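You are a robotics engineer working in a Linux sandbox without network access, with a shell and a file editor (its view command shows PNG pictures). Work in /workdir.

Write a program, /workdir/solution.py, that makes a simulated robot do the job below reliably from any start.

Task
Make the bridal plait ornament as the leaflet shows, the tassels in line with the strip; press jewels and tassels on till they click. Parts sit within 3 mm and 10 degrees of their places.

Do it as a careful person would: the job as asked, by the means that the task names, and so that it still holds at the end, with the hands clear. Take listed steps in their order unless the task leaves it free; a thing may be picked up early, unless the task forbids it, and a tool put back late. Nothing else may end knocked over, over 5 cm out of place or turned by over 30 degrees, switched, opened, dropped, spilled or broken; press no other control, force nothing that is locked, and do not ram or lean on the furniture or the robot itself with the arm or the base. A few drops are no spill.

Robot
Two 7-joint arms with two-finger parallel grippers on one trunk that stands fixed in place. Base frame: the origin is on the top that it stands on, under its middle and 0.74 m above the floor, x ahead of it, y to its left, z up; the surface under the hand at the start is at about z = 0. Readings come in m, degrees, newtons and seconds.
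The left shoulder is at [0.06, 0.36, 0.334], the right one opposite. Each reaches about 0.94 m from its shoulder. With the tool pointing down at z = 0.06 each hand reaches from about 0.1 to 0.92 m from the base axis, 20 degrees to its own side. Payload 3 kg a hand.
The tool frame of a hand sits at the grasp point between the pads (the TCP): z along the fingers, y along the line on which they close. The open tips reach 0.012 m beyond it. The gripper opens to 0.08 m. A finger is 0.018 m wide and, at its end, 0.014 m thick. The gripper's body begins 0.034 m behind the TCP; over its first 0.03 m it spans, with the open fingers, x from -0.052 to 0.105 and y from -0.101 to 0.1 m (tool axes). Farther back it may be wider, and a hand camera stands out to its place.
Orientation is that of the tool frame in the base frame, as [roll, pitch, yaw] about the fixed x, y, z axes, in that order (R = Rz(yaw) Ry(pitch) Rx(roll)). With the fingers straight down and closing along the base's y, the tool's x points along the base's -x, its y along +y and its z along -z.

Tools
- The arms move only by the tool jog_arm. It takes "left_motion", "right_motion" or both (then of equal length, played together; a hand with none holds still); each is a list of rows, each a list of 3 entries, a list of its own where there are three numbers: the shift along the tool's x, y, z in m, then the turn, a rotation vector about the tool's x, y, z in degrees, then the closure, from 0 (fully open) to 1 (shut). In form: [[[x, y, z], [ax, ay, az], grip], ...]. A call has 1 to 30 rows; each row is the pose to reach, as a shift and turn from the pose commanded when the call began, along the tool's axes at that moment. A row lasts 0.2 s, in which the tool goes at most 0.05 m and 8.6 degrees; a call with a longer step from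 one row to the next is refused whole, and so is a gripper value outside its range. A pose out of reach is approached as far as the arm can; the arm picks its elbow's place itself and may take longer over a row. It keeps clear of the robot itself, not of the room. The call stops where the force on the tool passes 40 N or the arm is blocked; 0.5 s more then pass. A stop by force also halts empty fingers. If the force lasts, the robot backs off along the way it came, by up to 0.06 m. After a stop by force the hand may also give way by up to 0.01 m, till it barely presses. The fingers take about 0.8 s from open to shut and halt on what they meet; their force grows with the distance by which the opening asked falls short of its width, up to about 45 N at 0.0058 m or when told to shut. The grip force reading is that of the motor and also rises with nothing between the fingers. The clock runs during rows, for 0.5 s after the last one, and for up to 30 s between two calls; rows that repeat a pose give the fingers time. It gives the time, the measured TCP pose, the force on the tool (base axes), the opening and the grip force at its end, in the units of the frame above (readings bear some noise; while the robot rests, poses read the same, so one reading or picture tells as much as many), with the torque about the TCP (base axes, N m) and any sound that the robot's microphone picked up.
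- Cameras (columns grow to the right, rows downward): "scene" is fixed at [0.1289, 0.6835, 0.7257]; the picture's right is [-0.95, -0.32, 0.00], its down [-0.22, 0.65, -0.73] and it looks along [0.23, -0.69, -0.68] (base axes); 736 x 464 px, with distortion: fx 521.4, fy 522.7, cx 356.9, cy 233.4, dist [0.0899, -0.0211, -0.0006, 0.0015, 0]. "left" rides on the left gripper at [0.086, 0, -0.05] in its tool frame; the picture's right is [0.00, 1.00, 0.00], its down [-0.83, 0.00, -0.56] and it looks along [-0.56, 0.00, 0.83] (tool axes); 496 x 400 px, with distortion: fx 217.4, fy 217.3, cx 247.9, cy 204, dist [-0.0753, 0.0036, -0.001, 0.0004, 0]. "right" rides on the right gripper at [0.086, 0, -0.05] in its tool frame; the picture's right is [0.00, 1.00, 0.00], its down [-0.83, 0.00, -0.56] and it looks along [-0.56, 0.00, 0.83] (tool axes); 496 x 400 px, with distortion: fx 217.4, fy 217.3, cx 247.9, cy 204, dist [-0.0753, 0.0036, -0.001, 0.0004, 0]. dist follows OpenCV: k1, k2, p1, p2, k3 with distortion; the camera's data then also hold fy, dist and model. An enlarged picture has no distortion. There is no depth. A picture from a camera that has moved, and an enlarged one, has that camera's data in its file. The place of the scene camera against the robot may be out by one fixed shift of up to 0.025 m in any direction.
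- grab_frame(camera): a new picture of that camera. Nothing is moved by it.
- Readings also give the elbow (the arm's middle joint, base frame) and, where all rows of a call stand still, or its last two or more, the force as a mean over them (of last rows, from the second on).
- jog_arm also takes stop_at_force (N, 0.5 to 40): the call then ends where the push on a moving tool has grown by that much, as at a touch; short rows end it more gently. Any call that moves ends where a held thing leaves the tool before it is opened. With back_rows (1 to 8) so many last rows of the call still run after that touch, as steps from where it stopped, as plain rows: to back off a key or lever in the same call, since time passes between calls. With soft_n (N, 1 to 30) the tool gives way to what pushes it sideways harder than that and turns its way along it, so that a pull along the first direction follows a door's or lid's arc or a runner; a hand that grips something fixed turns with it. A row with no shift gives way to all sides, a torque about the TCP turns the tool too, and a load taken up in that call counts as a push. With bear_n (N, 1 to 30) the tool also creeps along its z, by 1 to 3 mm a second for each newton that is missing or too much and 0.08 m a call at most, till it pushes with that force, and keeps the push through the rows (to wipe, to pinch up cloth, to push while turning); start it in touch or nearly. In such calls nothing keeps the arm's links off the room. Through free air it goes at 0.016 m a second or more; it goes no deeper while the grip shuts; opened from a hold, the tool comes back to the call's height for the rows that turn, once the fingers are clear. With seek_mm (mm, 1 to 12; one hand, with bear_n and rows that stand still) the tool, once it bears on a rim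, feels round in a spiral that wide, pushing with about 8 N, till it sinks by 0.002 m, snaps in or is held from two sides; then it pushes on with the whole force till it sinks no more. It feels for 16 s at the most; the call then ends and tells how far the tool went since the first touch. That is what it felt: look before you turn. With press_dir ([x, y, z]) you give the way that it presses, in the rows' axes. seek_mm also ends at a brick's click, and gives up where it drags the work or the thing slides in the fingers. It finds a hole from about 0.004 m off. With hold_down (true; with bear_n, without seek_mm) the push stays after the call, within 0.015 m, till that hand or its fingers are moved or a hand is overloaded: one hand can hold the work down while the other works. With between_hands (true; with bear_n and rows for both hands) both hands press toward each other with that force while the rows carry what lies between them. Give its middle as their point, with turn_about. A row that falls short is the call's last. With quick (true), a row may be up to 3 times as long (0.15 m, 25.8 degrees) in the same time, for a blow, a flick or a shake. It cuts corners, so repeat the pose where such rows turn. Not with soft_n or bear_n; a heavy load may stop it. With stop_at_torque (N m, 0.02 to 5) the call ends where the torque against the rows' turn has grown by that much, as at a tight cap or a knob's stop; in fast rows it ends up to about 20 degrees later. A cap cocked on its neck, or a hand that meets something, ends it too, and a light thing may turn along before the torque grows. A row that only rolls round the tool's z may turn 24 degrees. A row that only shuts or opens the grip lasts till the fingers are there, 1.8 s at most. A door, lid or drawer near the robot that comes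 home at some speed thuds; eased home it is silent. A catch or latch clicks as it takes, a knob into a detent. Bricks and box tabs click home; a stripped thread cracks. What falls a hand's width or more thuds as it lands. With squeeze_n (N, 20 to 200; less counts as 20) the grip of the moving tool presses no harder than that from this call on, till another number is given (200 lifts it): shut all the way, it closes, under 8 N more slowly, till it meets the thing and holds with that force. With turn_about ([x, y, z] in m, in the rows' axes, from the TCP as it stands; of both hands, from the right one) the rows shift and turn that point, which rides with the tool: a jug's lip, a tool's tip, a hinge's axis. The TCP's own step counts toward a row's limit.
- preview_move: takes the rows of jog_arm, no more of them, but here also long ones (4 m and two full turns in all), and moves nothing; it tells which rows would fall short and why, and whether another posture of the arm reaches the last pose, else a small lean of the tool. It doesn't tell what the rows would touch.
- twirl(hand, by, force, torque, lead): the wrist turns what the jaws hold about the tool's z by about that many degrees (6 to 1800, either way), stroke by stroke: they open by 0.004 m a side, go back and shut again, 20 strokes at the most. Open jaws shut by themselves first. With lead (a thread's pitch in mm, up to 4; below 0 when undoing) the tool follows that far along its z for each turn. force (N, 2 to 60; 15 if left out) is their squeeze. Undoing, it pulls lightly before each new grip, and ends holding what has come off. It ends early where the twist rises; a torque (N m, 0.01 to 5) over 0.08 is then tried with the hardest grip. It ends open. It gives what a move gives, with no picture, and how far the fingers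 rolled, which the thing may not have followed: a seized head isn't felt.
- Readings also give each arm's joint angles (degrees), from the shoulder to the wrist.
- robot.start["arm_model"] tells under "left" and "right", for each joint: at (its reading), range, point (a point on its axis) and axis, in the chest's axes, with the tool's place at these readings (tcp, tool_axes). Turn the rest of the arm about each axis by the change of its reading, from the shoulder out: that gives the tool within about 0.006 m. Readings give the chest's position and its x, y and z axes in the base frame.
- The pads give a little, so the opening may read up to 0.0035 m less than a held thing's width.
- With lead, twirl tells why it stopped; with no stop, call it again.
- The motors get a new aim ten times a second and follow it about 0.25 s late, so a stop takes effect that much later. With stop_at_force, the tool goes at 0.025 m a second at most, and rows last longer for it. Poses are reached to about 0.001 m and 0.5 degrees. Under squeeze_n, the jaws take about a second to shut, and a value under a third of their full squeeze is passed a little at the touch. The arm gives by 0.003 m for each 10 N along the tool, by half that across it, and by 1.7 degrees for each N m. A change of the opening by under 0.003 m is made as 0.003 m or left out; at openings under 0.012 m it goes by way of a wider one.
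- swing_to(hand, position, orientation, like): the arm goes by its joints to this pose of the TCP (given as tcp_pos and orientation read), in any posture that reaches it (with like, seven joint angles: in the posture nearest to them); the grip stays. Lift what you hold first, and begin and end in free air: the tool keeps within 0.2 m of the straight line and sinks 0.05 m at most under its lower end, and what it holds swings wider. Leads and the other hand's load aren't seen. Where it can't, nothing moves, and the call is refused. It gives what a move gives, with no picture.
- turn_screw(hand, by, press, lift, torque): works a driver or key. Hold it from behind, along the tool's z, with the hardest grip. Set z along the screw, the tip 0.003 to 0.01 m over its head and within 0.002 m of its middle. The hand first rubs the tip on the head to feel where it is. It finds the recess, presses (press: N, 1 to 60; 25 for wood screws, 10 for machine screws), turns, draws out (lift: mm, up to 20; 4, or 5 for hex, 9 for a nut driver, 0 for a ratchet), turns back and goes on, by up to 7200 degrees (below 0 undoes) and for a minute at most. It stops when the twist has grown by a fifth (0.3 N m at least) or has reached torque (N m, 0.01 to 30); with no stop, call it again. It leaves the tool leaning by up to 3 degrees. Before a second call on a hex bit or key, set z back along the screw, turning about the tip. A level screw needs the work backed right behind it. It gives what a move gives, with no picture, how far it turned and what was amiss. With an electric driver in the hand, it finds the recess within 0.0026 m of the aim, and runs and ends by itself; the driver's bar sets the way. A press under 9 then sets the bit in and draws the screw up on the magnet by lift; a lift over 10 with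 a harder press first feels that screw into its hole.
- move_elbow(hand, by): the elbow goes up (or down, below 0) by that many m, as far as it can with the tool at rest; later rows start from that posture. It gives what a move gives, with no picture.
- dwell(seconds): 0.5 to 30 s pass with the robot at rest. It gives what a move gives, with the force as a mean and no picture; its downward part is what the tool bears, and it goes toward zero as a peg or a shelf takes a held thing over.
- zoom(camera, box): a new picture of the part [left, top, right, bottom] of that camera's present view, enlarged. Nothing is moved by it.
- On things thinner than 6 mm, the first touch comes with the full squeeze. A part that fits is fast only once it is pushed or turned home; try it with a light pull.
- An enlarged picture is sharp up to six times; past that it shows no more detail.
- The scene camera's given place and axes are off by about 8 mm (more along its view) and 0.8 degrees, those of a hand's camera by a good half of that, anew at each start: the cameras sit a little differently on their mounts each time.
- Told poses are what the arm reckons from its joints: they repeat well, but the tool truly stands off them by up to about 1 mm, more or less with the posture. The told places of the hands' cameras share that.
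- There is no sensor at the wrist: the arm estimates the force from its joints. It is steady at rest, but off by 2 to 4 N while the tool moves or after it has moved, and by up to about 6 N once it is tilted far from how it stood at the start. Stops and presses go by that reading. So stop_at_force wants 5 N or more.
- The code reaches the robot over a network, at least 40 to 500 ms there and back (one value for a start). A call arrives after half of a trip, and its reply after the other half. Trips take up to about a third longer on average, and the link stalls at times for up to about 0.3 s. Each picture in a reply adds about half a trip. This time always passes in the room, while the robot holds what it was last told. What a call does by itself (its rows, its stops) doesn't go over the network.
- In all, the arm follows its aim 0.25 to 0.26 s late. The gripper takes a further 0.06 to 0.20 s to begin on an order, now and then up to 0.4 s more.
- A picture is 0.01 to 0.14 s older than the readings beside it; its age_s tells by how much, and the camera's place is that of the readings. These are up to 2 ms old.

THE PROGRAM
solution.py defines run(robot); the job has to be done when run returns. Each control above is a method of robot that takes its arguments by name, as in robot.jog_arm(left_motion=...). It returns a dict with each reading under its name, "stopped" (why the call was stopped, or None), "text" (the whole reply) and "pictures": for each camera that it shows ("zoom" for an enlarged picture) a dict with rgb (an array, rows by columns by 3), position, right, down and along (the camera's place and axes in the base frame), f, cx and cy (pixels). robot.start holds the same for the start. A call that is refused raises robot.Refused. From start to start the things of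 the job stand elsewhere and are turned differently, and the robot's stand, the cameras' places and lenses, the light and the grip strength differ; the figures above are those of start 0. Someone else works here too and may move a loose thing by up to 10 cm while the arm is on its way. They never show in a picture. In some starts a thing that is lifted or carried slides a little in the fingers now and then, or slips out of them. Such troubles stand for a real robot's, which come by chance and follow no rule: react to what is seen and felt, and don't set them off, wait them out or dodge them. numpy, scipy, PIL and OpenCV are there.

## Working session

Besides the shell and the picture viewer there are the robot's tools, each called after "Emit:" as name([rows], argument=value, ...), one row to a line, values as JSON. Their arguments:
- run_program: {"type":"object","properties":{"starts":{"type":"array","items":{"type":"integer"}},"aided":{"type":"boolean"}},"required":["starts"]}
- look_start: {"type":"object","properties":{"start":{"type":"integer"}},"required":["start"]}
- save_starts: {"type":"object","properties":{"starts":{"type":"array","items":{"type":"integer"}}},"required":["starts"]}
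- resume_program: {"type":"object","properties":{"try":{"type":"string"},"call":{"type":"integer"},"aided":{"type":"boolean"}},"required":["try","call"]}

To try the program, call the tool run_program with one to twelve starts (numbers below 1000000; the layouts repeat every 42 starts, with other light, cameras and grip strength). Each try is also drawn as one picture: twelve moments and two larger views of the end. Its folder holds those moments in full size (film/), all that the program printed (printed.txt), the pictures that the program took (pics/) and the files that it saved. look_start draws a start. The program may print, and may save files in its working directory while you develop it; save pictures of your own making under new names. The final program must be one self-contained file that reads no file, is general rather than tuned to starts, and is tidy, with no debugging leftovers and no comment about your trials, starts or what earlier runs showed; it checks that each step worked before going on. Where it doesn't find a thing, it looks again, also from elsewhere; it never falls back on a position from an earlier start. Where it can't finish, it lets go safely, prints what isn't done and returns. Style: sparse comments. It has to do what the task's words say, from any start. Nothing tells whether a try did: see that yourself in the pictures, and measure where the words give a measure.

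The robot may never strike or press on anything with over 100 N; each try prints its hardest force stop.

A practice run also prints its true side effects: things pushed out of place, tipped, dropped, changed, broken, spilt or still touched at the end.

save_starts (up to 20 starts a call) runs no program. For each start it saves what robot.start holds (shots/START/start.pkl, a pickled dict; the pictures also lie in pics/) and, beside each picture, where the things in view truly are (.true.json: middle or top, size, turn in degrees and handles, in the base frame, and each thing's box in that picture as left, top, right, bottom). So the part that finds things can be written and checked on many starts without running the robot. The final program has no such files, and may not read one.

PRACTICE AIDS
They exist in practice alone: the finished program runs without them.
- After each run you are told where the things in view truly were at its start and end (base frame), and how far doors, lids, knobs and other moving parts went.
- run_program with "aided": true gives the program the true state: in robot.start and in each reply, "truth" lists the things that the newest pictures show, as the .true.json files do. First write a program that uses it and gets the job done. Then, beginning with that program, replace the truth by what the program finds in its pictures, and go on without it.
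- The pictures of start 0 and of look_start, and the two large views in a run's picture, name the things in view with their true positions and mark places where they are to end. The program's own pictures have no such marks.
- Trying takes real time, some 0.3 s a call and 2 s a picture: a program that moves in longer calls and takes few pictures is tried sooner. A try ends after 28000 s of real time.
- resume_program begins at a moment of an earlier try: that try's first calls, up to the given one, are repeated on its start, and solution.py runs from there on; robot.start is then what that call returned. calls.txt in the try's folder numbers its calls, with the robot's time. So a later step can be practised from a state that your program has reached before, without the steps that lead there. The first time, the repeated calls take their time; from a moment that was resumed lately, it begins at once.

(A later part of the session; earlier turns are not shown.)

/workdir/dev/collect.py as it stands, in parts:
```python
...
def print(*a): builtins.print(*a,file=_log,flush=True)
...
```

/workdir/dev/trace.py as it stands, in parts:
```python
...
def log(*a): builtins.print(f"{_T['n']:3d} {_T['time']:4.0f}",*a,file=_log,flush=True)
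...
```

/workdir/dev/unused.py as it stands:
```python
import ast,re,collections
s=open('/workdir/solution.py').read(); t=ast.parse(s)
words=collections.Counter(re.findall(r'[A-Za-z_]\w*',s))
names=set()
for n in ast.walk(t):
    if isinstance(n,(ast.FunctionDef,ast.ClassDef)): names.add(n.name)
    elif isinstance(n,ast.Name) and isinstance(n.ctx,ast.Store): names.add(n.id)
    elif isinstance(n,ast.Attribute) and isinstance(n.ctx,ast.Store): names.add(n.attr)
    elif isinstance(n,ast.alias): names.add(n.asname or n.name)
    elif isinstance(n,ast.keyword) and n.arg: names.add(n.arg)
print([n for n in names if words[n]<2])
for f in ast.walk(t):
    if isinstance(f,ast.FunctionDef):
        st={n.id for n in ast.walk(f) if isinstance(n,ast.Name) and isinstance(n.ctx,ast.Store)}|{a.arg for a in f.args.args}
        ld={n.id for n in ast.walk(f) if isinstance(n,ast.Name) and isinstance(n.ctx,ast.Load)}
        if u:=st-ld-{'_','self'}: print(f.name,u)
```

```bash
cd /workdir && cat src/c_arm.py; grep -c UNWIND */055_start2057/log.txt 2>/dev/null; ls; ls runs 2>/dev/null | tail -8
```

```text
# ---------------------------------------------------------------- arms

CAMERA_PLACE = np.array([0.086, 0.0, -0.05])
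CAMERA_AXES = np.array([[0, -0.827, -0.562], [1, 0, 0], [0, -0.562, 0.827]])
TRAVEL_Z = 0.072
FULL_OPENING = 0.08


class Setback(Exception):
    """A step did not work; the job looks again and retries."""


class Slipped(Setback):
    """The robot felt a part leave the fingers."""


class Mishap(Setback):
    """The room is not as it was mapped: the hand met something hard, or a stud is gone."""


class Obstructed(Setback):
    """Something that is not on the map may be in the way."""


class Lost(Setback):
    """A part is not where it was last seen."""


class Hemmed(Setback):
    """The fingers or the camera cannot get at a part."""


def in_view(pose, points):
    """Whether the hand camera sees the points well between its picture's top edge and the hand."""
    _, down, along = (((points - pose[0]) @ pose[1] - CAMERA_PLACE) @ CAMERA_AXES).T
    return np.minimum(0.68 * along + 0.73 * down, 0.57 * along - 0.82 * down).min() > 0.016


def wrist_of(place, axes):
    return place - 0.21 * axes[:, 2]


class Chain:
    """Kinematics of one arm, from the robot's own model."""

    def __init__(self, start, name):
        model = {key: np.array(value) for key, value in start["arm_model"][name].items()}
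        self.zero, self.tool = model["at"], model["tool_axes"].T
        self.hinges = unit(model["axis"])
        self.points = np.vstack([model["point"], model["tcp"]]) + start["chest position"]

    def forward(self, joints):
        turns = turn(self.hinges * (joints - self.zero)[:, None])
        points, hinges, frame = [self.points[0]], [], np.eye(3)
        for i, link in enumerate(np.diff(self.points, axis=0)):
            hinges.append(frame @ self.hinges[i])
            frame = frame @ turns[i]
            points.append(points[-1] + frame @ link)
        return np.array(points), np.array(hinges), frame @ self.tool

    def solve(self, place, axes, guess):
        """Joint angles for the pose, with the upper arm's twist kept as guessed."""
        joints, free = np.array(guess, float), [0, 1, 3, 4, 5, 6]
        for _ in range(40):
            points, hinges, frame = self.forward(joints)
            error = np.append(place - points[-1], 0.3 * Rotation.from_matrix(axes @ frame.T).as_rotvec())
            jacobian = np.hstack([np.cross(hinges, points[-1] - points[:-1]), 0.3 * hinges])[free]
            step = np.degrees(np.linalg.solve(jacobian @ jacobian.T + 1e-4 * np.eye(6), jacobian @ error))
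            joints[free] += step * min(1, 20 / (np.abs(step).max() + 1e-9))
        return joints


class Arm:
    def __init__(self, robot, name):
        self.robot, self.name = robot, name
        self.chain = Chain(robot.start, name)
        self.side = 1 if name == "left" else -1
        self.shoulder = self.chain.points[0]
        self.lens = robot.start["pictures"][name]
        self.mount, self.cast = np.zeros(6), (0, 0)
        self.opening, self.wall = FULL_OPENING, -np.inf
        self.parked = self.clicked = False
        self.read(robot.start)
        self.aim = self.pose

    def read(self, reply):
        self.stopped = reply.get("stopped") or ""
        self.clicked |= any(sound in str(reply.get("heard")) for sound in ("snap", "click"))
        self.place = np.array(reply[self.name + "_tcp_pos"])
        self.axes = Rotation.from_euler("xyz", reply[self.name + "_orientation"], degrees=True).as_matrix()
        self.joints = np.array(reply[self.name + "_joint angles"])
        self.width, self.elbow = reply[self.name + "_width"], reply[self.name + "_elbow"]

    @property
    def pose(self):
        return self.place, self.axes

    def leeway(self, joint):
        """How much farther a joint at this point may go toward the wall on the right."""
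        return joint[1] - self.wall - 0.15

    def polar(self, place, axes):
        """Radius, azimuth and height about the shoulder, then wrist roll and tilt."""
        azimuth = bearing(place - self.shoulder)
        roll = wrap(self.side * (bearing(axes[:, 1]) - 90 - azimuth) + 45) - 45
        tilt = np.degrees(np.arctan2(axes[2, 0], -axes[2, 2]))
        return np.array([apart(place, self.shoulder), azimuth, place[2], roll, tilt])

    def route(self, poses, step=0.04, swing=7.0):
        """Poses from here through `poses`, on arcs about the shoulder and within the wrist's roll."""
        out, last = [], self.polar(*self.aim)
        for pose in poses:
            goal = self.polar(*pose)
            d = goal - last
            length = np.linalg.norm([d[0], np.radians(d[1]) * max(goal[0], last[0]), d[2]])
            angle = np.hypot(d[1] + self.side * d[3], d[4])
            for share in np.linspace(0, 1, int(max(length / step, angle / swing)) + 2)[1:]:
                radius, azimuth, z, roll, tilt = last + share * d
                out.append((at_height(self.shoulder + radius * level(azimuth), z),
                            tool_axes(180 + azimuth + self.side * roll, tilt)))
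            last = goal
        return out

    def rows(self, poses):
        """The poses as rows for the robot, with a turn that runs on smoothly past half a revolution."""
        rows, last = [], np.zeros(3)
        for shift, axes in (relative(pose, self.aim) for pose in poses[:30]):
            vector = Rotation.from_matrix(axes).as_rotvec(degrees=True)
            last = min(vector, vector - 360 * unit(vector), key=lambda v: np.linalg.norm(v - last))
            rows.append([shift.tolist(), last.tolist(), 1 - min(self.opening / FULL_OPENING, 1)])
        return {self.name + "_motion": rows}

    def jog(self, poses, **options):
        self.parked = False
        self.read(self.robot.jog_arm(**self.rows(poses), **options))
        self.aim = poses[-1]
        if "as much as was asked" in self.stopped:
            place, axes = min(poses, key=lambda pose: abs(pose[0][2] - self.place[2]))
            self.aim = at_height(place, self.place[2]), axes
        else:
            self.check_stop()

    def check_stop(self):
        if self.stopped:
            self.aim = self.pose
            raise (Slipped if "left the tool" in self.stopped else Mishap)(self.stopped)

    def move(self, *poses, step=0.04):
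        """Go through the poses, in stages so short that the elbow cannot drift into the wall."""
        path = self.route(poses, step)
        while path:
            rows = int(np.clip((self.leeway(self.elbow) - 0.02) / (0.7 * step), 2, 30))
            self.jog(path[:rows])
            del path[:rows]
            if np.linalg.norm(self.place - self.aim[0]) > 3 * MM:
                self.aim = self.pose
                raise Setback(f"the {self.name} arm fell short")
            if self.place[2] > 0.06:
                self.raise_elbow()

    def feel(self, goal, force=9, step=0.003):
        """Go straight to the goal, or until the tool meets that force."""
        place, axes = self.aim
        line = np.linspace(place, goal, min(int(np.linalg.norm(goal - place) / step) + 2, 31))[1:]
        self.jog([(point, axes) for point in line], stop_at_force=force)

    def lower(self, z, force=9, step=0.003):
        self.feel(at_height(self.aim[0], z), force, step)

    def ease(self):
        """Take the load off a tool that is pressing down."""
        if self.place[2] > self.aim[0][2] + MM:
            self.jog([(at_height(self.aim[0], self.place[2]), self.aim[1])])

    def grip(self, opening, rows=1):
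        """Drive the jaws to the opening. A soft part that gives way may be reported as having left them."""
        self.opening = opening
        with contextlib.suppress(Slipped):
            self.jog([self.aim] * rows)

    def lift(self, z=TRAVEL_Z):
        place, axes = self.aim
        if place[2] < z - MM:
            heights = [h for h in place[2] + np.array([2, 5, 9, 15, 24]) * MM if h < z]
            self.move(*[(at_height(place, height), axes) for height in [*heights, z]], step=0.015)

    def reaches(self, poses):
        try:
            return "fall short" not in self.robot.preview_move(**self.rows(self.route(poses, 0.2, 50)))["text"]
        except self.robot.Refused:
            return False

    def fold(self, place, axes):
        """How far out the forearm stays. At about 0.3 m it meets the arm's own base."""
        wrist = at_height(wrist_of(place, axes) - self.shoulder, 0)
        return np.linalg.norm(wrist) + 0.13 * max(-axes[:, 2] @ unit(wrist), 0)

    def passes(self, place, axes):
        return self.fold(place, axes) > 0.33 and self.leeway(wrist_of(place, axes)) > -0.01

    def strain(self, place, axes):
        """How awkward a pose is for this arm: 0 is easy, infinite is out of range."""
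        wrist = wrist_of(place, axes)
        radius, azimuth, _, roll, _ = self.polar(wrist, axes)
        fold, room = self.fold(place, axes), np.linalg.norm(place - 0.28 * axes[:, 2] - self.shoulder * [1, -1, 1])
        trunk = np.hypot(*(self.shoulder + np.clip(-self.shoulder @ level(azimuth), 0, radius) * level(azimuth))[:2])
        if min(fold - 0.345, 0.785 - radius, 150 - abs(roll + 45), room - 0.15, trunk - 0.105, self.leeway(wrist)) <= 0:
            return np.inf
        excess = [(0.42 - fold) / 0.05, (radius - 0.72) / 0.05, (abs(roll + 45) - 115) / 30, (0.2 - room) / 0.04,
                  (0.15 - trunk) / 0.025, (0.1 - self.leeway(wrist)) / 0.05]
        return sum(max(value, 0) ** 2 for value in excess)

    def twist(self, pose, other):
        """The cost of rolling the wrist from one pose to the other."""
        return abs(self.polar(*pose)[3] - self.polar(*other)[3]) / 150

    def raise_elbow(self):
        if abs(self.joints[2]) > (25 if self.leeway(self.elbow) > 0.06 else 12):
            with contextlib.suppress(self.robot.Refused):
                self.read(self.robot.move_elbow(hand=self.name, by=0.2))

    def swing(self, place, axes):
        """Go by the joints to a pose in free air, ending with the elbow up."""
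        _, azimuth, _, roll, _ = self.polar(place, axes)
        joints = self.chain.solve(place, axes, [-self.side * azimuth, 20, 0, 125, 0, 45, roll])
        orientation = Rotation.from_matrix(axes).as_euler("xyz", degrees=True)
        try:
            self.read(self.robot.swing_to(hand=self.name, position=place.tolist(),
                                          orientation=orientation.tolist(), like=joints.tolist()))
        except self.robot.Refused:
            return self.move((place, axes))
        self.parked, self.aim = False, (place, axes)
        self.check_stop()

    def home(self, z):
        return np.array([0.29, -0.1 * self.side, z]), tool_axes(180 - 70 * self.side)

    def come_out(self):
        self.swing(*self.home(0.34))
        self.move(self.home(0.14))

    def park(self):
        if not self.parked:
            self.opening = FULL_OPENING
            if self.place[2] < 0.33:
                self.move((at_height(self.aim[0], 0.34), self.aim[1]))
            self.swing(at_height(self.shoulder + [0.47, 0, 0], 0.5), tool_axes(180))
            self.parked = True

    def camera(self):
        axes = self.axes @ CAMERA_AXES
        told = dict(position=self.place + self.axes @ CAMERA_PLACE,
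                    right=axes[:, 0], down=axes[:, 1], along=axes[:, 2])
        return View({**self.lens, **told}, self.mount)

    def zoom(self, box):
        picture = self.robot.zoom(camera=self.name, box=[int(v) for v in box])["pictures"]["zoom"]
        return View(picture, self.mount, self.cast)

    def look(self, point, radius):
        """An enlarged picture of what lies within `radius` of the point."""
        camera = self.camera()
        ring = point + radius * np.array([level(a) for a in range(0, 360, 45)]) @ camera.axes.T
        ideal = (camera.project(ring) - camera.centre) / camera.f
        r2 = np.minimum((ideal ** 2).sum(1, keepdims=True), 3)
        pixels = camera.centre + camera.f * ideal * (1 + self.lens["dist"][0] * r2 + self.lens["dist"][1] * r2 ** 2)
        size = np.array(self.lens["rgb"].shape[1::-1])
        low = np.clip(pixels.min(0), 0, size - 30)
        return self.zoom([*low, *np.clip(pixels.max(0), low + 30, size)])

0
__pycache__
bak
dev
mk.sh
pics
runs
shots
solution.py
src
start0
054_start2093
054_start2094
055_start2057
055_start2094
055_start2100
055_start2101
055_start2102
055_start2103
```

```bash
cd /workdir && cat src/d_room.py
```

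```text
# ---------------------------------------------------------------- what the hand must keep clear of

def lattice(x, y, z, step):
    sides = [np.linspace(a, b, int(np.ceil(abs(b - a) / step)) + 1) for a, b in (x, y, z)]
    return np.array(list(itertools.product(*sides))) * MM


HAND_BODY = np.vstack([
    *[lattice((x, x), (-102, 102), (-34, -34), 6) for x in (-20, 0, 20)],
    lattice((-24, 24), (-102, 102), (-100, -55), 24), lattice((-52, -28), (-25, 25), (-44.5, -44.5), 7),
    lattice((-52, -52), (-25, 25), (-90, -52), 8), lattice((74, 98), (-22, 22), (-52, -52), 12),
    lattice((74, 106), (-22, 22), (-80, -62), 22), lattice((-65, 30), (-65, 65), (-140, -110), 35),
    lathe([(z, 48) for z in (-150, -200, -250, -290)], 12)])
FINGER = np.vstack([lattice((-9, 9), (0, thick), (z, z), 4.6)
                    for z, thick in ((12.4, 14), (8, 15), (3, 15), (-5, 16), (-15, 22), (-25, 27))])


def fingers(opening):
    return [(FINGER + [0, opening / 2, 0]) * [1, side, 1] for side in (1, -1)]


def hand_points(opening):
    return np.vstack([HAND_BODY, *fingers(opening)])


OPEN_HAND = hand_points(FULL_OPENING)
# The points of the hand that the robot keeps away from an arm's base.
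GUARDED = np.flatnonzero([abs(x) < 0.026 or abs(y) < 0.015 or z < -0.1 for x, y, z in OPEN_HAND])


def overlap(point, place, axes):
    """How far (mm) the pads reach down past the point, or within 2 mm of it."""
    (x, _, z), (down_x, _, down_z) = (point - place) @ axes / MM, -axes[2]
    to_tip, to_edge, slope = 12.4 - z, 9 - np.sign(down_x) * x, abs(down_x) + 1e-6
    return min((to_tip + 2 * slope) / down_z, (to_edge + 2 * down_z) / slope, to_tip * down_z + to_edge * slope)


class Seat:
    """A place on the strip, and the part that has been fitted there."""

    def __init__(self, kind, colour, stud, z, pin_z, name, below=None):
        self.kind, self.colour, self.stud, self.z, self.pin_z = kind, colour, stud, z, pin_z
        self.name, self.below, self.part = name, below, None

    def takes(self, part):
        return part.kind is self.kind and part.colour == self.colour


class Room:
    """Heights over the table's grid, from the overviews, the strip's pose and the parts."""

    def __init__(self, arms):
        self.arms, self.bases = arms, np.array([arm.shoulder for arm in arms])
        wreaths = [Seat(kind, colour, (along, 0), STRIP_Z, SHOULDER_Z, f"{colour} wreath on stud {i}")
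                   for i, (along, kind, colour, _) in enumerate(PATTERN, 1)]
        jewels = [Seat(JEWEL, colour, (along, 0), 0.0308, SHOULDER_Z, f"{colour} jewel on stud {i}", wreaths[i - 1])
                  for i, (along, _, _, colour) in enumerate(PATTERN, 1)]
        tassels = [Seat(TASSEL, None, stud, 0.0205, COLLAR_Z, f"tassel {i}") for i, stud in enumerate(TASSEL_STUDS, 1)]
        self.seats, self.loose, self.phantoms = wreaths + jewels + tassels, [], []
        self.origin = self.heading = None

    @property
    def fitted(self):
        return [seat.part for seat in self.seats if seat.part]

    def sightings(self, overview):
        """The loose parts in the overview, less those out of bounds and those that a closer look has disproved."""
        for part in overview.parts(self.fitted, self.ground):
            cell, alike = cells(part.middle), [other for other in self.phantoms if other.kind is part.kind]
            disproved = part.score <= 0.8 and any(apart(other.middle, part.middle) < 0.015 for other in alike)
            if not (disproved or self.tall[cell] or self.cloth[cell]):
                yield part

    def admits(self, shape, place, axes):
        """Whether a loose part can have this pose: not sunk into the table, nor where a fitted part is."""
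        points, middle = shape.points @ axes.T + place, place + axes @ shape.middle
        return (points[:, 2].min() > self.ground[cells(points)].min() - 6 * MM
                and all(np.linalg.norm(middle - part.middle) > 9 * MM for part in self.fitted))

    def base(self, point):
        return self.bases[int(point[1] < 0)]

    def berth(self, point):
        """The nearest place where the hand can turn freely, away from an arm's base and the leaflet."""
        base, point = self.base(point), np.array([min(point[0], self.origin[0] + 0.03), *point[1:]])
        return point + max(0.215 - apart(point, base), 0) * level(bearing(point - base))

    def on_strip(self, along, across, z=0.0):
        return self.origin + (along * level(self.heading) + across * level(self.heading + 90)) * MM + z * UP

    def outline(self, *profile):
        return np.array([self.on_strip(along, side * half) for along, half in profile for side in (1, -1)])

    def in_the_way(self, seat):
        """The loose parts that lie where the seat's part is to go."""
        wanted = seat.kind.shape.points @ turn(self.heading * UP).T + self.on_strip(*seat.stud)
        return [part for part in self.loose if cdist(np.vstack(part.pieces)[:, :2], wanted[:, :2]).min() < 3 * MM]

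    def map_surroundings(self, overviews):
        """What lies far from the board is out of bounds, as are the leaflet, the cloth and the robot's own feet."""
        self.tall = fill(np.ones(GRID, np.float32), self.outline((-525, 370), (640, 370)), 0)
        table = fill(1 - self.tall, self.outline((-275, 135), (400, 135)), 0)
        left = np.arange(GRID[1]) > cells(np.mean([overview.eye for overview in overviews], 0))[1]
        pale, red, green = (np.where(left, *[getattr(overview.seen, name) for overview in overviews]) * table
                            for name in ("pale", "red", "green"))
        pale[:cells(self.origin)[0] + 125] = 0
        for leaflet in blobs(morph(morph(pale, cv2.MORPH_CLOSE, 9), cv2.MORPH_OPEN, 25) > 0.6, 6000):
            behind = np.cumsum(np.maximum.accumulate(leaflet), 0)
            self.tall = np.maximum(self.tall, np.float32(np.minimum(behind * MM / 0.36, 0.27)))
        self.tall, self.cloth = morph(self.tall, cv2.MORPH_DILATE, 9), np.zeros(GRID, np.float32)
        for cloth in blobs(morph(np.maximum(red, green), cv2.MORPH_CLOSE, 7) > 0.5, 3000):
            inside = cv2.distanceTransform(np.uint8(cloth), cv2.DIST_L2, 3)
            self.cloth += cloth * np.minimum(0.038 + 0.6 * MM * inside, 0.068)
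        for centre, radius in [(base, 80) for base in self.bases] + [(np.array([-0.03, 0, 0]), 92)]:
            fill(self.tall, centre + lathe([(0, radius)], 32), 0.45)

    def brush_cloth(self, point):
        """Let the fingers come a little closer to the cloth's soft edge near the point."""
        near = fill(np.zeros(GRID, np.float32), point + lathe([(0, 110)]), 1) > 0
        self.cloth[near] = 0.8 * morph(self.cloth, cv2.MORPH_ERODE, 7)[near]

    def refresh(self, without=None):
        self.ground = fill(np.zeros(GRID, np.float32), self.outline((-268, 130), (392, 130)), BOARD_Z)
        for profile in ([(-195, 9), (-180, 27), (-156, 33), (142, 19)], [(142, 19), (149, 36), (164, 36), (197, 8)],
                        [(-210, 15), (-195, 15)], [(-135, 44), (-123, 44)], [(88, 33), (100, 33)]):
            fill(self.ground, self.outline(*profile), STRIP_Z)
        pegs = [self.on_strip(along, -95) for along in range(-93, 333, 85)]
        for peg in pegs:
            fill(self.ground, peg + lathe([(0, 8)]), PEG_Z)
        pieces = [peg + lathe([(27, 3)]) for peg in pegs]
        pieces += [self.on_strip(*seat.stud, seat.pin_z) + PIN.points for seat in self.seats]
        pieces += [piece for part in self.loose + self.fitted if part is not without for piece in part.pieces]
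        relief = self.ground.copy()
        for piece in sorted(pieces, key=lambda piece: piece[:, 2].max()):
            fill(relief, piece, piece[:, 2].max())
        self.relief = np.maximum.reduce([morph(relief, cv2.MORPH_DILATE, 3), self.tall, self.cloth])

    def rise(self, points, place, axes):
        """How far the hand, given as its points, has to go up from this pose to clear everything."""
        points = points @ axes.T + place
        x, y, z = (points[GUARDED] - at_height(self.base(place), 0)).T
        if np.any((np.hypot(x, y) < 0.105) & (z > 0.033)):
            return np.inf
        return (self.relief[cells(points)] - points[:, 2]).max() + 1.3 * MM

    def hidden(self, part, pose):
        """How far (mm) other things stand above the hand camera's lines of sight to the part."""
        targets = part.middle + np.outer([-0.6, 0, 0.6], part.kind.shape.radius * part.axes[:, 0])
        lines = np.linspace(targets, pose[0] + pose[1] @ CAMERA_PLACE, 40)[1:20]
        return np.clip((self.relief[cells(lines)] - lines[..., 2]).max(0) / MM, 0, 15).mean()

    def free_spots(self, radius):
        """Level places on the board or the table with nothing within the radius."""
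        size = 2 * radius / MM
        high, low = morph(self.relief, cv2.MORPH_DILATE, size), morph(self.relief, cv2.MORPH_ERODE, size)
        return [spot(cell, low[cell]) for cell in itertools.product(range(250, 560, 10), range(400, 1200, 25))
                if high[cell] == low[cell] < STRIP_Z - MM]


# ---------------------------------------------------------------- choosing grasps

TILTS = (0, 15, -15, 30, -25, -33, 42, 52, 58)
RELAY_COST = 5


class Plan(NamedTuple):
    """Go in from `entry` and take a part at `pick`; at `drop`, fit it or set it down to take it anew."""
    cost: float
    arm: Arm
    handle: Handle
    pick: tuple
    entry: tuple
    held: tuple
    drop: tuple = None
    fits: bool = False


def handle_headings(part, handle, step):
    """Headings of the tool at which the jaws close on the handle, each with how askew they would be."""
    across = part.axes[:, list(handle.across)]
    closing = np.linalg.svd(across[:2].T)[2][-1]
    for heading in bearing(closing) + 90 + np.arange(0, 360, step):
        skew = np.abs(level(heading - 90) @ across).max()
        if skew < (0.25 if part.kind.snaps else 0.45):
            yield heading + handle.askew, skew


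def beside(point, axes):
    """The pose from which the hand camera looks steeply down on the point, past what the hand holds."""
    return at_height(point - (0.068 + 0.1 * max(axes[2, 0], 0)) * level(heading_of(axes)), TRAVEL_Z), axes


class Planner:
    """Finds ways to bring a part to its seat, or to a place and posture from which that is easier."""

    def __init__(self, room, part, seat):
        self.room, self.part, self.seat = room, part, seat
        self.stud = room.on_strip(*seat.stud, seat.z)
        room.refresh(without=part)

    def plans(self):
        """All plans, the cheapest first. Handles and half-made plans wait in the queue at the least they can cost."""
        queue, order, relays = [], itertools.count(), 0

        def offer(cost, entry):
            heapq.heappush(queue, (cost, next(order), entry))

        for plain in self.part.kind.handles:
            for handle in (plain, *plain.makeshifts()):
                offer(handle.risk + RELAY_COST * (not handle.fits), handle)
        while queue:
            entry = heapq.heappop(queue)[2]
            if isinstance(entry, Handle):
                for plan in itertools.chain(*(self.picks(arm, entry) for arm in self.room.arms)):
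                    if entry.fits and self.seat.takes(self.part):
                        offer(plan.cost, plan._replace(fits=True))
                    offer(plan.cost + RELAY_COST + self.righting(plan)[0][0], plan)
            elif entry.drop:
                yield entry
            else:
                relays += not entry.fits
                if plan := self.fitting(entry) if entry.fits else self.setting_down(entry):
                    offer(plan.cost - 0.1 * relays * (not plan.fits), plan)

    def picks(self, arm, handle):
        """The grasps that the arm can make on the handle without touching anything else."""
        room, part, hand = self.room, self.part, hand_points(handle.opening)
        cramped = apart(part.middle, room.base(part.middle)) < 0.17
        step, tilts = (5, (*TILTS, -29.5, 46)) if cramped else (15, TILTS)
        shifts = (0, 3, -3, 6, -6, 8, -8, 10, -10) if cramped and not handle.fits else (0, 3, -3)
        centre = part.place + part.axes @ handle.centre * MM
        top = centre + abs(part.axes[2] @ handle.ridge) * MM * UP
        for (heading, skew), tilt in itertools.product(handle_headings(part, handle, step), tilts):
            axes = tool_axes(heading, tilt)
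            cost = arm.strain(centre, axes) + abs(tilt) / 25 + 8 * skew + part.trouble[arm.name]
            cost += handle.risk + (1.5 if arm.parked else arm.twist((centre, axes), arm.aim))
            cost += 3 * sum(np.abs(axes - balk).max() < 0.35 for balk in part.balks)
            for shift in shifts if cost < np.inf else ():
                place = centre - axes @ [shift, handle.aside, handle.depth] * MM
                place[2] += np.clip(room.rise(hand, place, axes), 0, 1)
                bite = overlap(top, place, axes)
                if bite < 2 or not (entry := self.entry(hand, place, axes)):
                    continue
                held = handle.closed_on(*relative(part.pose, (place, axes)))
                swept = carried(held, (place, axes))
                if (handle.aside or handle.askew) and self.sunk(*swept) > self.sunk(*part.pose) + 2 * MM:
                    continue
                snug = max(room.rise(hand, place + 3 * MM * level(a), axes) for a in range(45, 360, 90)) > MM
                yield Plan(cost + abs(shift) / 3 + max(5 - bite, 0) + snug, arm, handle, (place, axes), entry, held)
                if not snug:
                    break

    def sunk(self, place, axes):
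        """How deep the part would be in its surroundings at this pose."""
        points = self.part.kind.shape.points @ axes.T + place
        return max((self.room.relief[cells(points)] - points[:, 2]).max(), 0)

    def entry(self, hand, place, axes):
        """Where the way in to a grasp begins: above it or, close to an arm's base, back along the fingers."""
        entry = place + 0.026 * UP
        for back in range(6, 60, 6):
            if entry[2] > place[2] + 0.017 and self.room.rise(OPEN_HAND, at_height(entry, TRAVEL_Z), axes) < np.inf:
                return entry, axes
            entry = place - back * MM * axes[:, 2]
            if self.room.rise(hand, entry, axes) > 0:
                break
        return None

    def fitting(self, plan):
        """The plan completed by the tool's pose on the seat, if the part can be fitted from this grasp."""
        room, part, arm, (offset, held) = self.room, self.part, plan.arm, plan.held
        tilt = np.degrees(np.arctan2(held[0, 2], -held[2, 2]))
        if abs(tilt) > part.kind.fitting_tilt or part.kind.snaps and (lean(part.axes) > 4 or offset[2] > 23 * MM):
            return None
        options, hand = [], hand_points(plan.handle.opening)
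        in_line = heading_of(plan.pick[1]) - bearing(part.axes[:, 0])
        for heading in [in_line] if part.kind is TASSEL else range(0, 360, 15):
            axes = tool_axes(room.heading + heading, tilt)
            place = self.stud - axes @ offset
            fall = 0 if part.kind.snaps else max(room.rise(hand, place, axes), 0)
            cost = max(arm.strain(place, axes), arm.strain(*beside(place, axes))) + arm.twist((place, axes), plan.pick)
            cost += abs(tilt) / 15 + 2 * abs(level(heading)[1]) ** 3
            if fall < 7 * MM and cost < np.inf and room.rise(hand, *beside(place, axes)) < 0:
                options.append(plan._replace(cost=plan.cost + cost, drop=(place + fall * UP, axes)))
        return min(options, key=lambda option: option.cost, default=None)

    def righting(self, plan):
        """The tool's tilts for setting the part down, each with the cost of the regrasps left, the best first."""
        kind, options = self.part.kind, []
        for tilt in TILTS:
            axes = tool_axes(0, tilt) @ plan.held[1]
            regrasps = np.interp(lean(axes), [0, kind.settles, kind.settles + 8, 100, 125, 180], [0, 3, 12, 15, 28, 32])
            topple = max(np.ptp(kind.shape.points @ axes[2]) / MM - 28, 0) / 2
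            options.append((regrasps + topple + abs(tilt) / 40, tilt))
        return sorted(options)

    def spots(self):
        """Free places, each with the cost of going by way of it."""
        def reach(arm, point):
            return min(arm.strain(point, tool_axes(bearing(arm.shoulder - point))), 6)

        spots, kept = [], []
        for margin, cost in ((0.03, RELAY_COST), (0.012, RELAY_COST + 1.5)):
            for place in self.room.free_spots(self.part.kind.shape.radius + margin):
                onward = min(reach(arm, place) + reach(arm, self.stud) for arm in self.room.arms)
                repeats = sum(apart(place, visit) < 0.04 for visit in self.part.visits)
                spots.append((cost + onward + repeats + 3 * apart(place, self.part.middle), place))
        for cost, place in sorted(spots, key=first):
            if all(apart(place, other) > 0.045 for _, other in kept):
                kept.append((cost, place))
        return kept

    def regrasping(self, plan, drop, pose):
        """How awkward it will be to take the part again, once it has this pose."""
        if lean(pose[1]) > 45:
            heading = bearing(pose[1][:, 2])
            heading += 180 * (abs(wrap(heading - heading_of(drop[1]))) > 90)
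            tilted = [(drop[0], tool_axes(heading, tilt)) for tilt in (52, -33)]
            blocked = sum(self.room.rise(hand_points(plan.handle.opening), *grasp) > 4 * MM for grasp in tilted)
            return 4 * blocked + sum(min(plan.arm.strain(*grasp), 4) for grasp in tilted)
        if self.part.kind is not TASSEL:
            return 0
        return min(8, *(arm.strain(pose[0], tool_axes(bearing(pose[1][:, 0]) + flip)) + 1.5 * (arm is not plan.arm)
                        + arm.strain(self.stud, tool_axes(self.room.heading + flip))
                        + arm.strain(*beside(self.stud, tool_axes(self.room.heading + flip)))
                        for arm in self.room.arms for flip in (0, 180)))

    def setting_down(self, plan):
        """The plan completed by a free place where the part ends as near to upright as this grasp allows."""
        shape, (offset, held) = self.part.kind.shape, plan.held
        hand, load = hand_points(plan.handle.opening), shape.points @ held.T + offset
        options, best = [], plan._replace(cost=np.inf)
        for (cost, tilt), (detour, place), heading in itertools.product(self.righting(plan)[:2], self.spots,
                                                                        range(0, 360, 30)):
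            axes = tool_axes(heading, tilt)
            place = at_height(place - axes @ (offset + held @ shape.middle), place[2] - (load @ axes[2]).min() + MM / 2)
            options.append((plan.cost + cost + detour + plan.arm.strain(place, axes), (place, axes)))
        for cost, drop in sorted(options, key=first):
            if cost >= best.cost:
                break
            fall = max(self.room.rise(hand, *drop), 0)
            cost += fall / (3 * MM) + plan.arm.twist(drop, plan.pick)
            cost += self.regrasping(plan, drop, carried(plan.held, drop))
            if fall < 10 * MM and cost < best.cost:
                best = plan._replace(cost=cost, drop=(drop[0] + fall * UP, drop[1]))
        return best if best.cost < np.inf else None
```

```bash
cd /workdir && python - <<'E'
import re,glob
for f in sorted(glob.glob('runs/05*/log.txt')):
    out=[]
    for l in open(f):
        m=re.search(r'j\[([^\]]*)\]',l)
        if m:
            j=[float(x) for x in m.group(1).split()]
            if abs(j[4])>60: out.append((l.split()[0],l.split()[2],j[4]))
    if out: print(f,out)
E
awk 'length>120 {print FILENAME": "FNR}' src/*.py; python dev/unused.py
```

```text
runs/050_start2032/log.txt [('334', 'release', 64.0)]
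runs/050_start2036/log.txt [('355', 'release', 153.0)]
runs/052_start2044/log.txt [('507', 'release', 80.0)]
runs/052_start2047/log.txt [('337', 'release', 68.0), ('367', 'width', 84.0)]
runs/053_start2050/log.txt [('459', 'release', -120.0), ('475', 'width', -121.0)]
runs/053_start2053/log.txt [('360', 'release', -150.0), ('377', 'release', -149.0)]
runs/054_start2057/log.txt [('383', 'width', 139.0), ('8379', 'release', 142.0)]
runs/055_start2057/log.txt [('365', 'width', 78.0)]
['linewidth', 'file', 'tag', 'precision', 'flags', 'reverse', '__getattr__', 'stop_at_force', 'f_scale', 'loss', 'fx', 'fy', 'interpolation', 'borderMode', 'dtype', 'initial']
```

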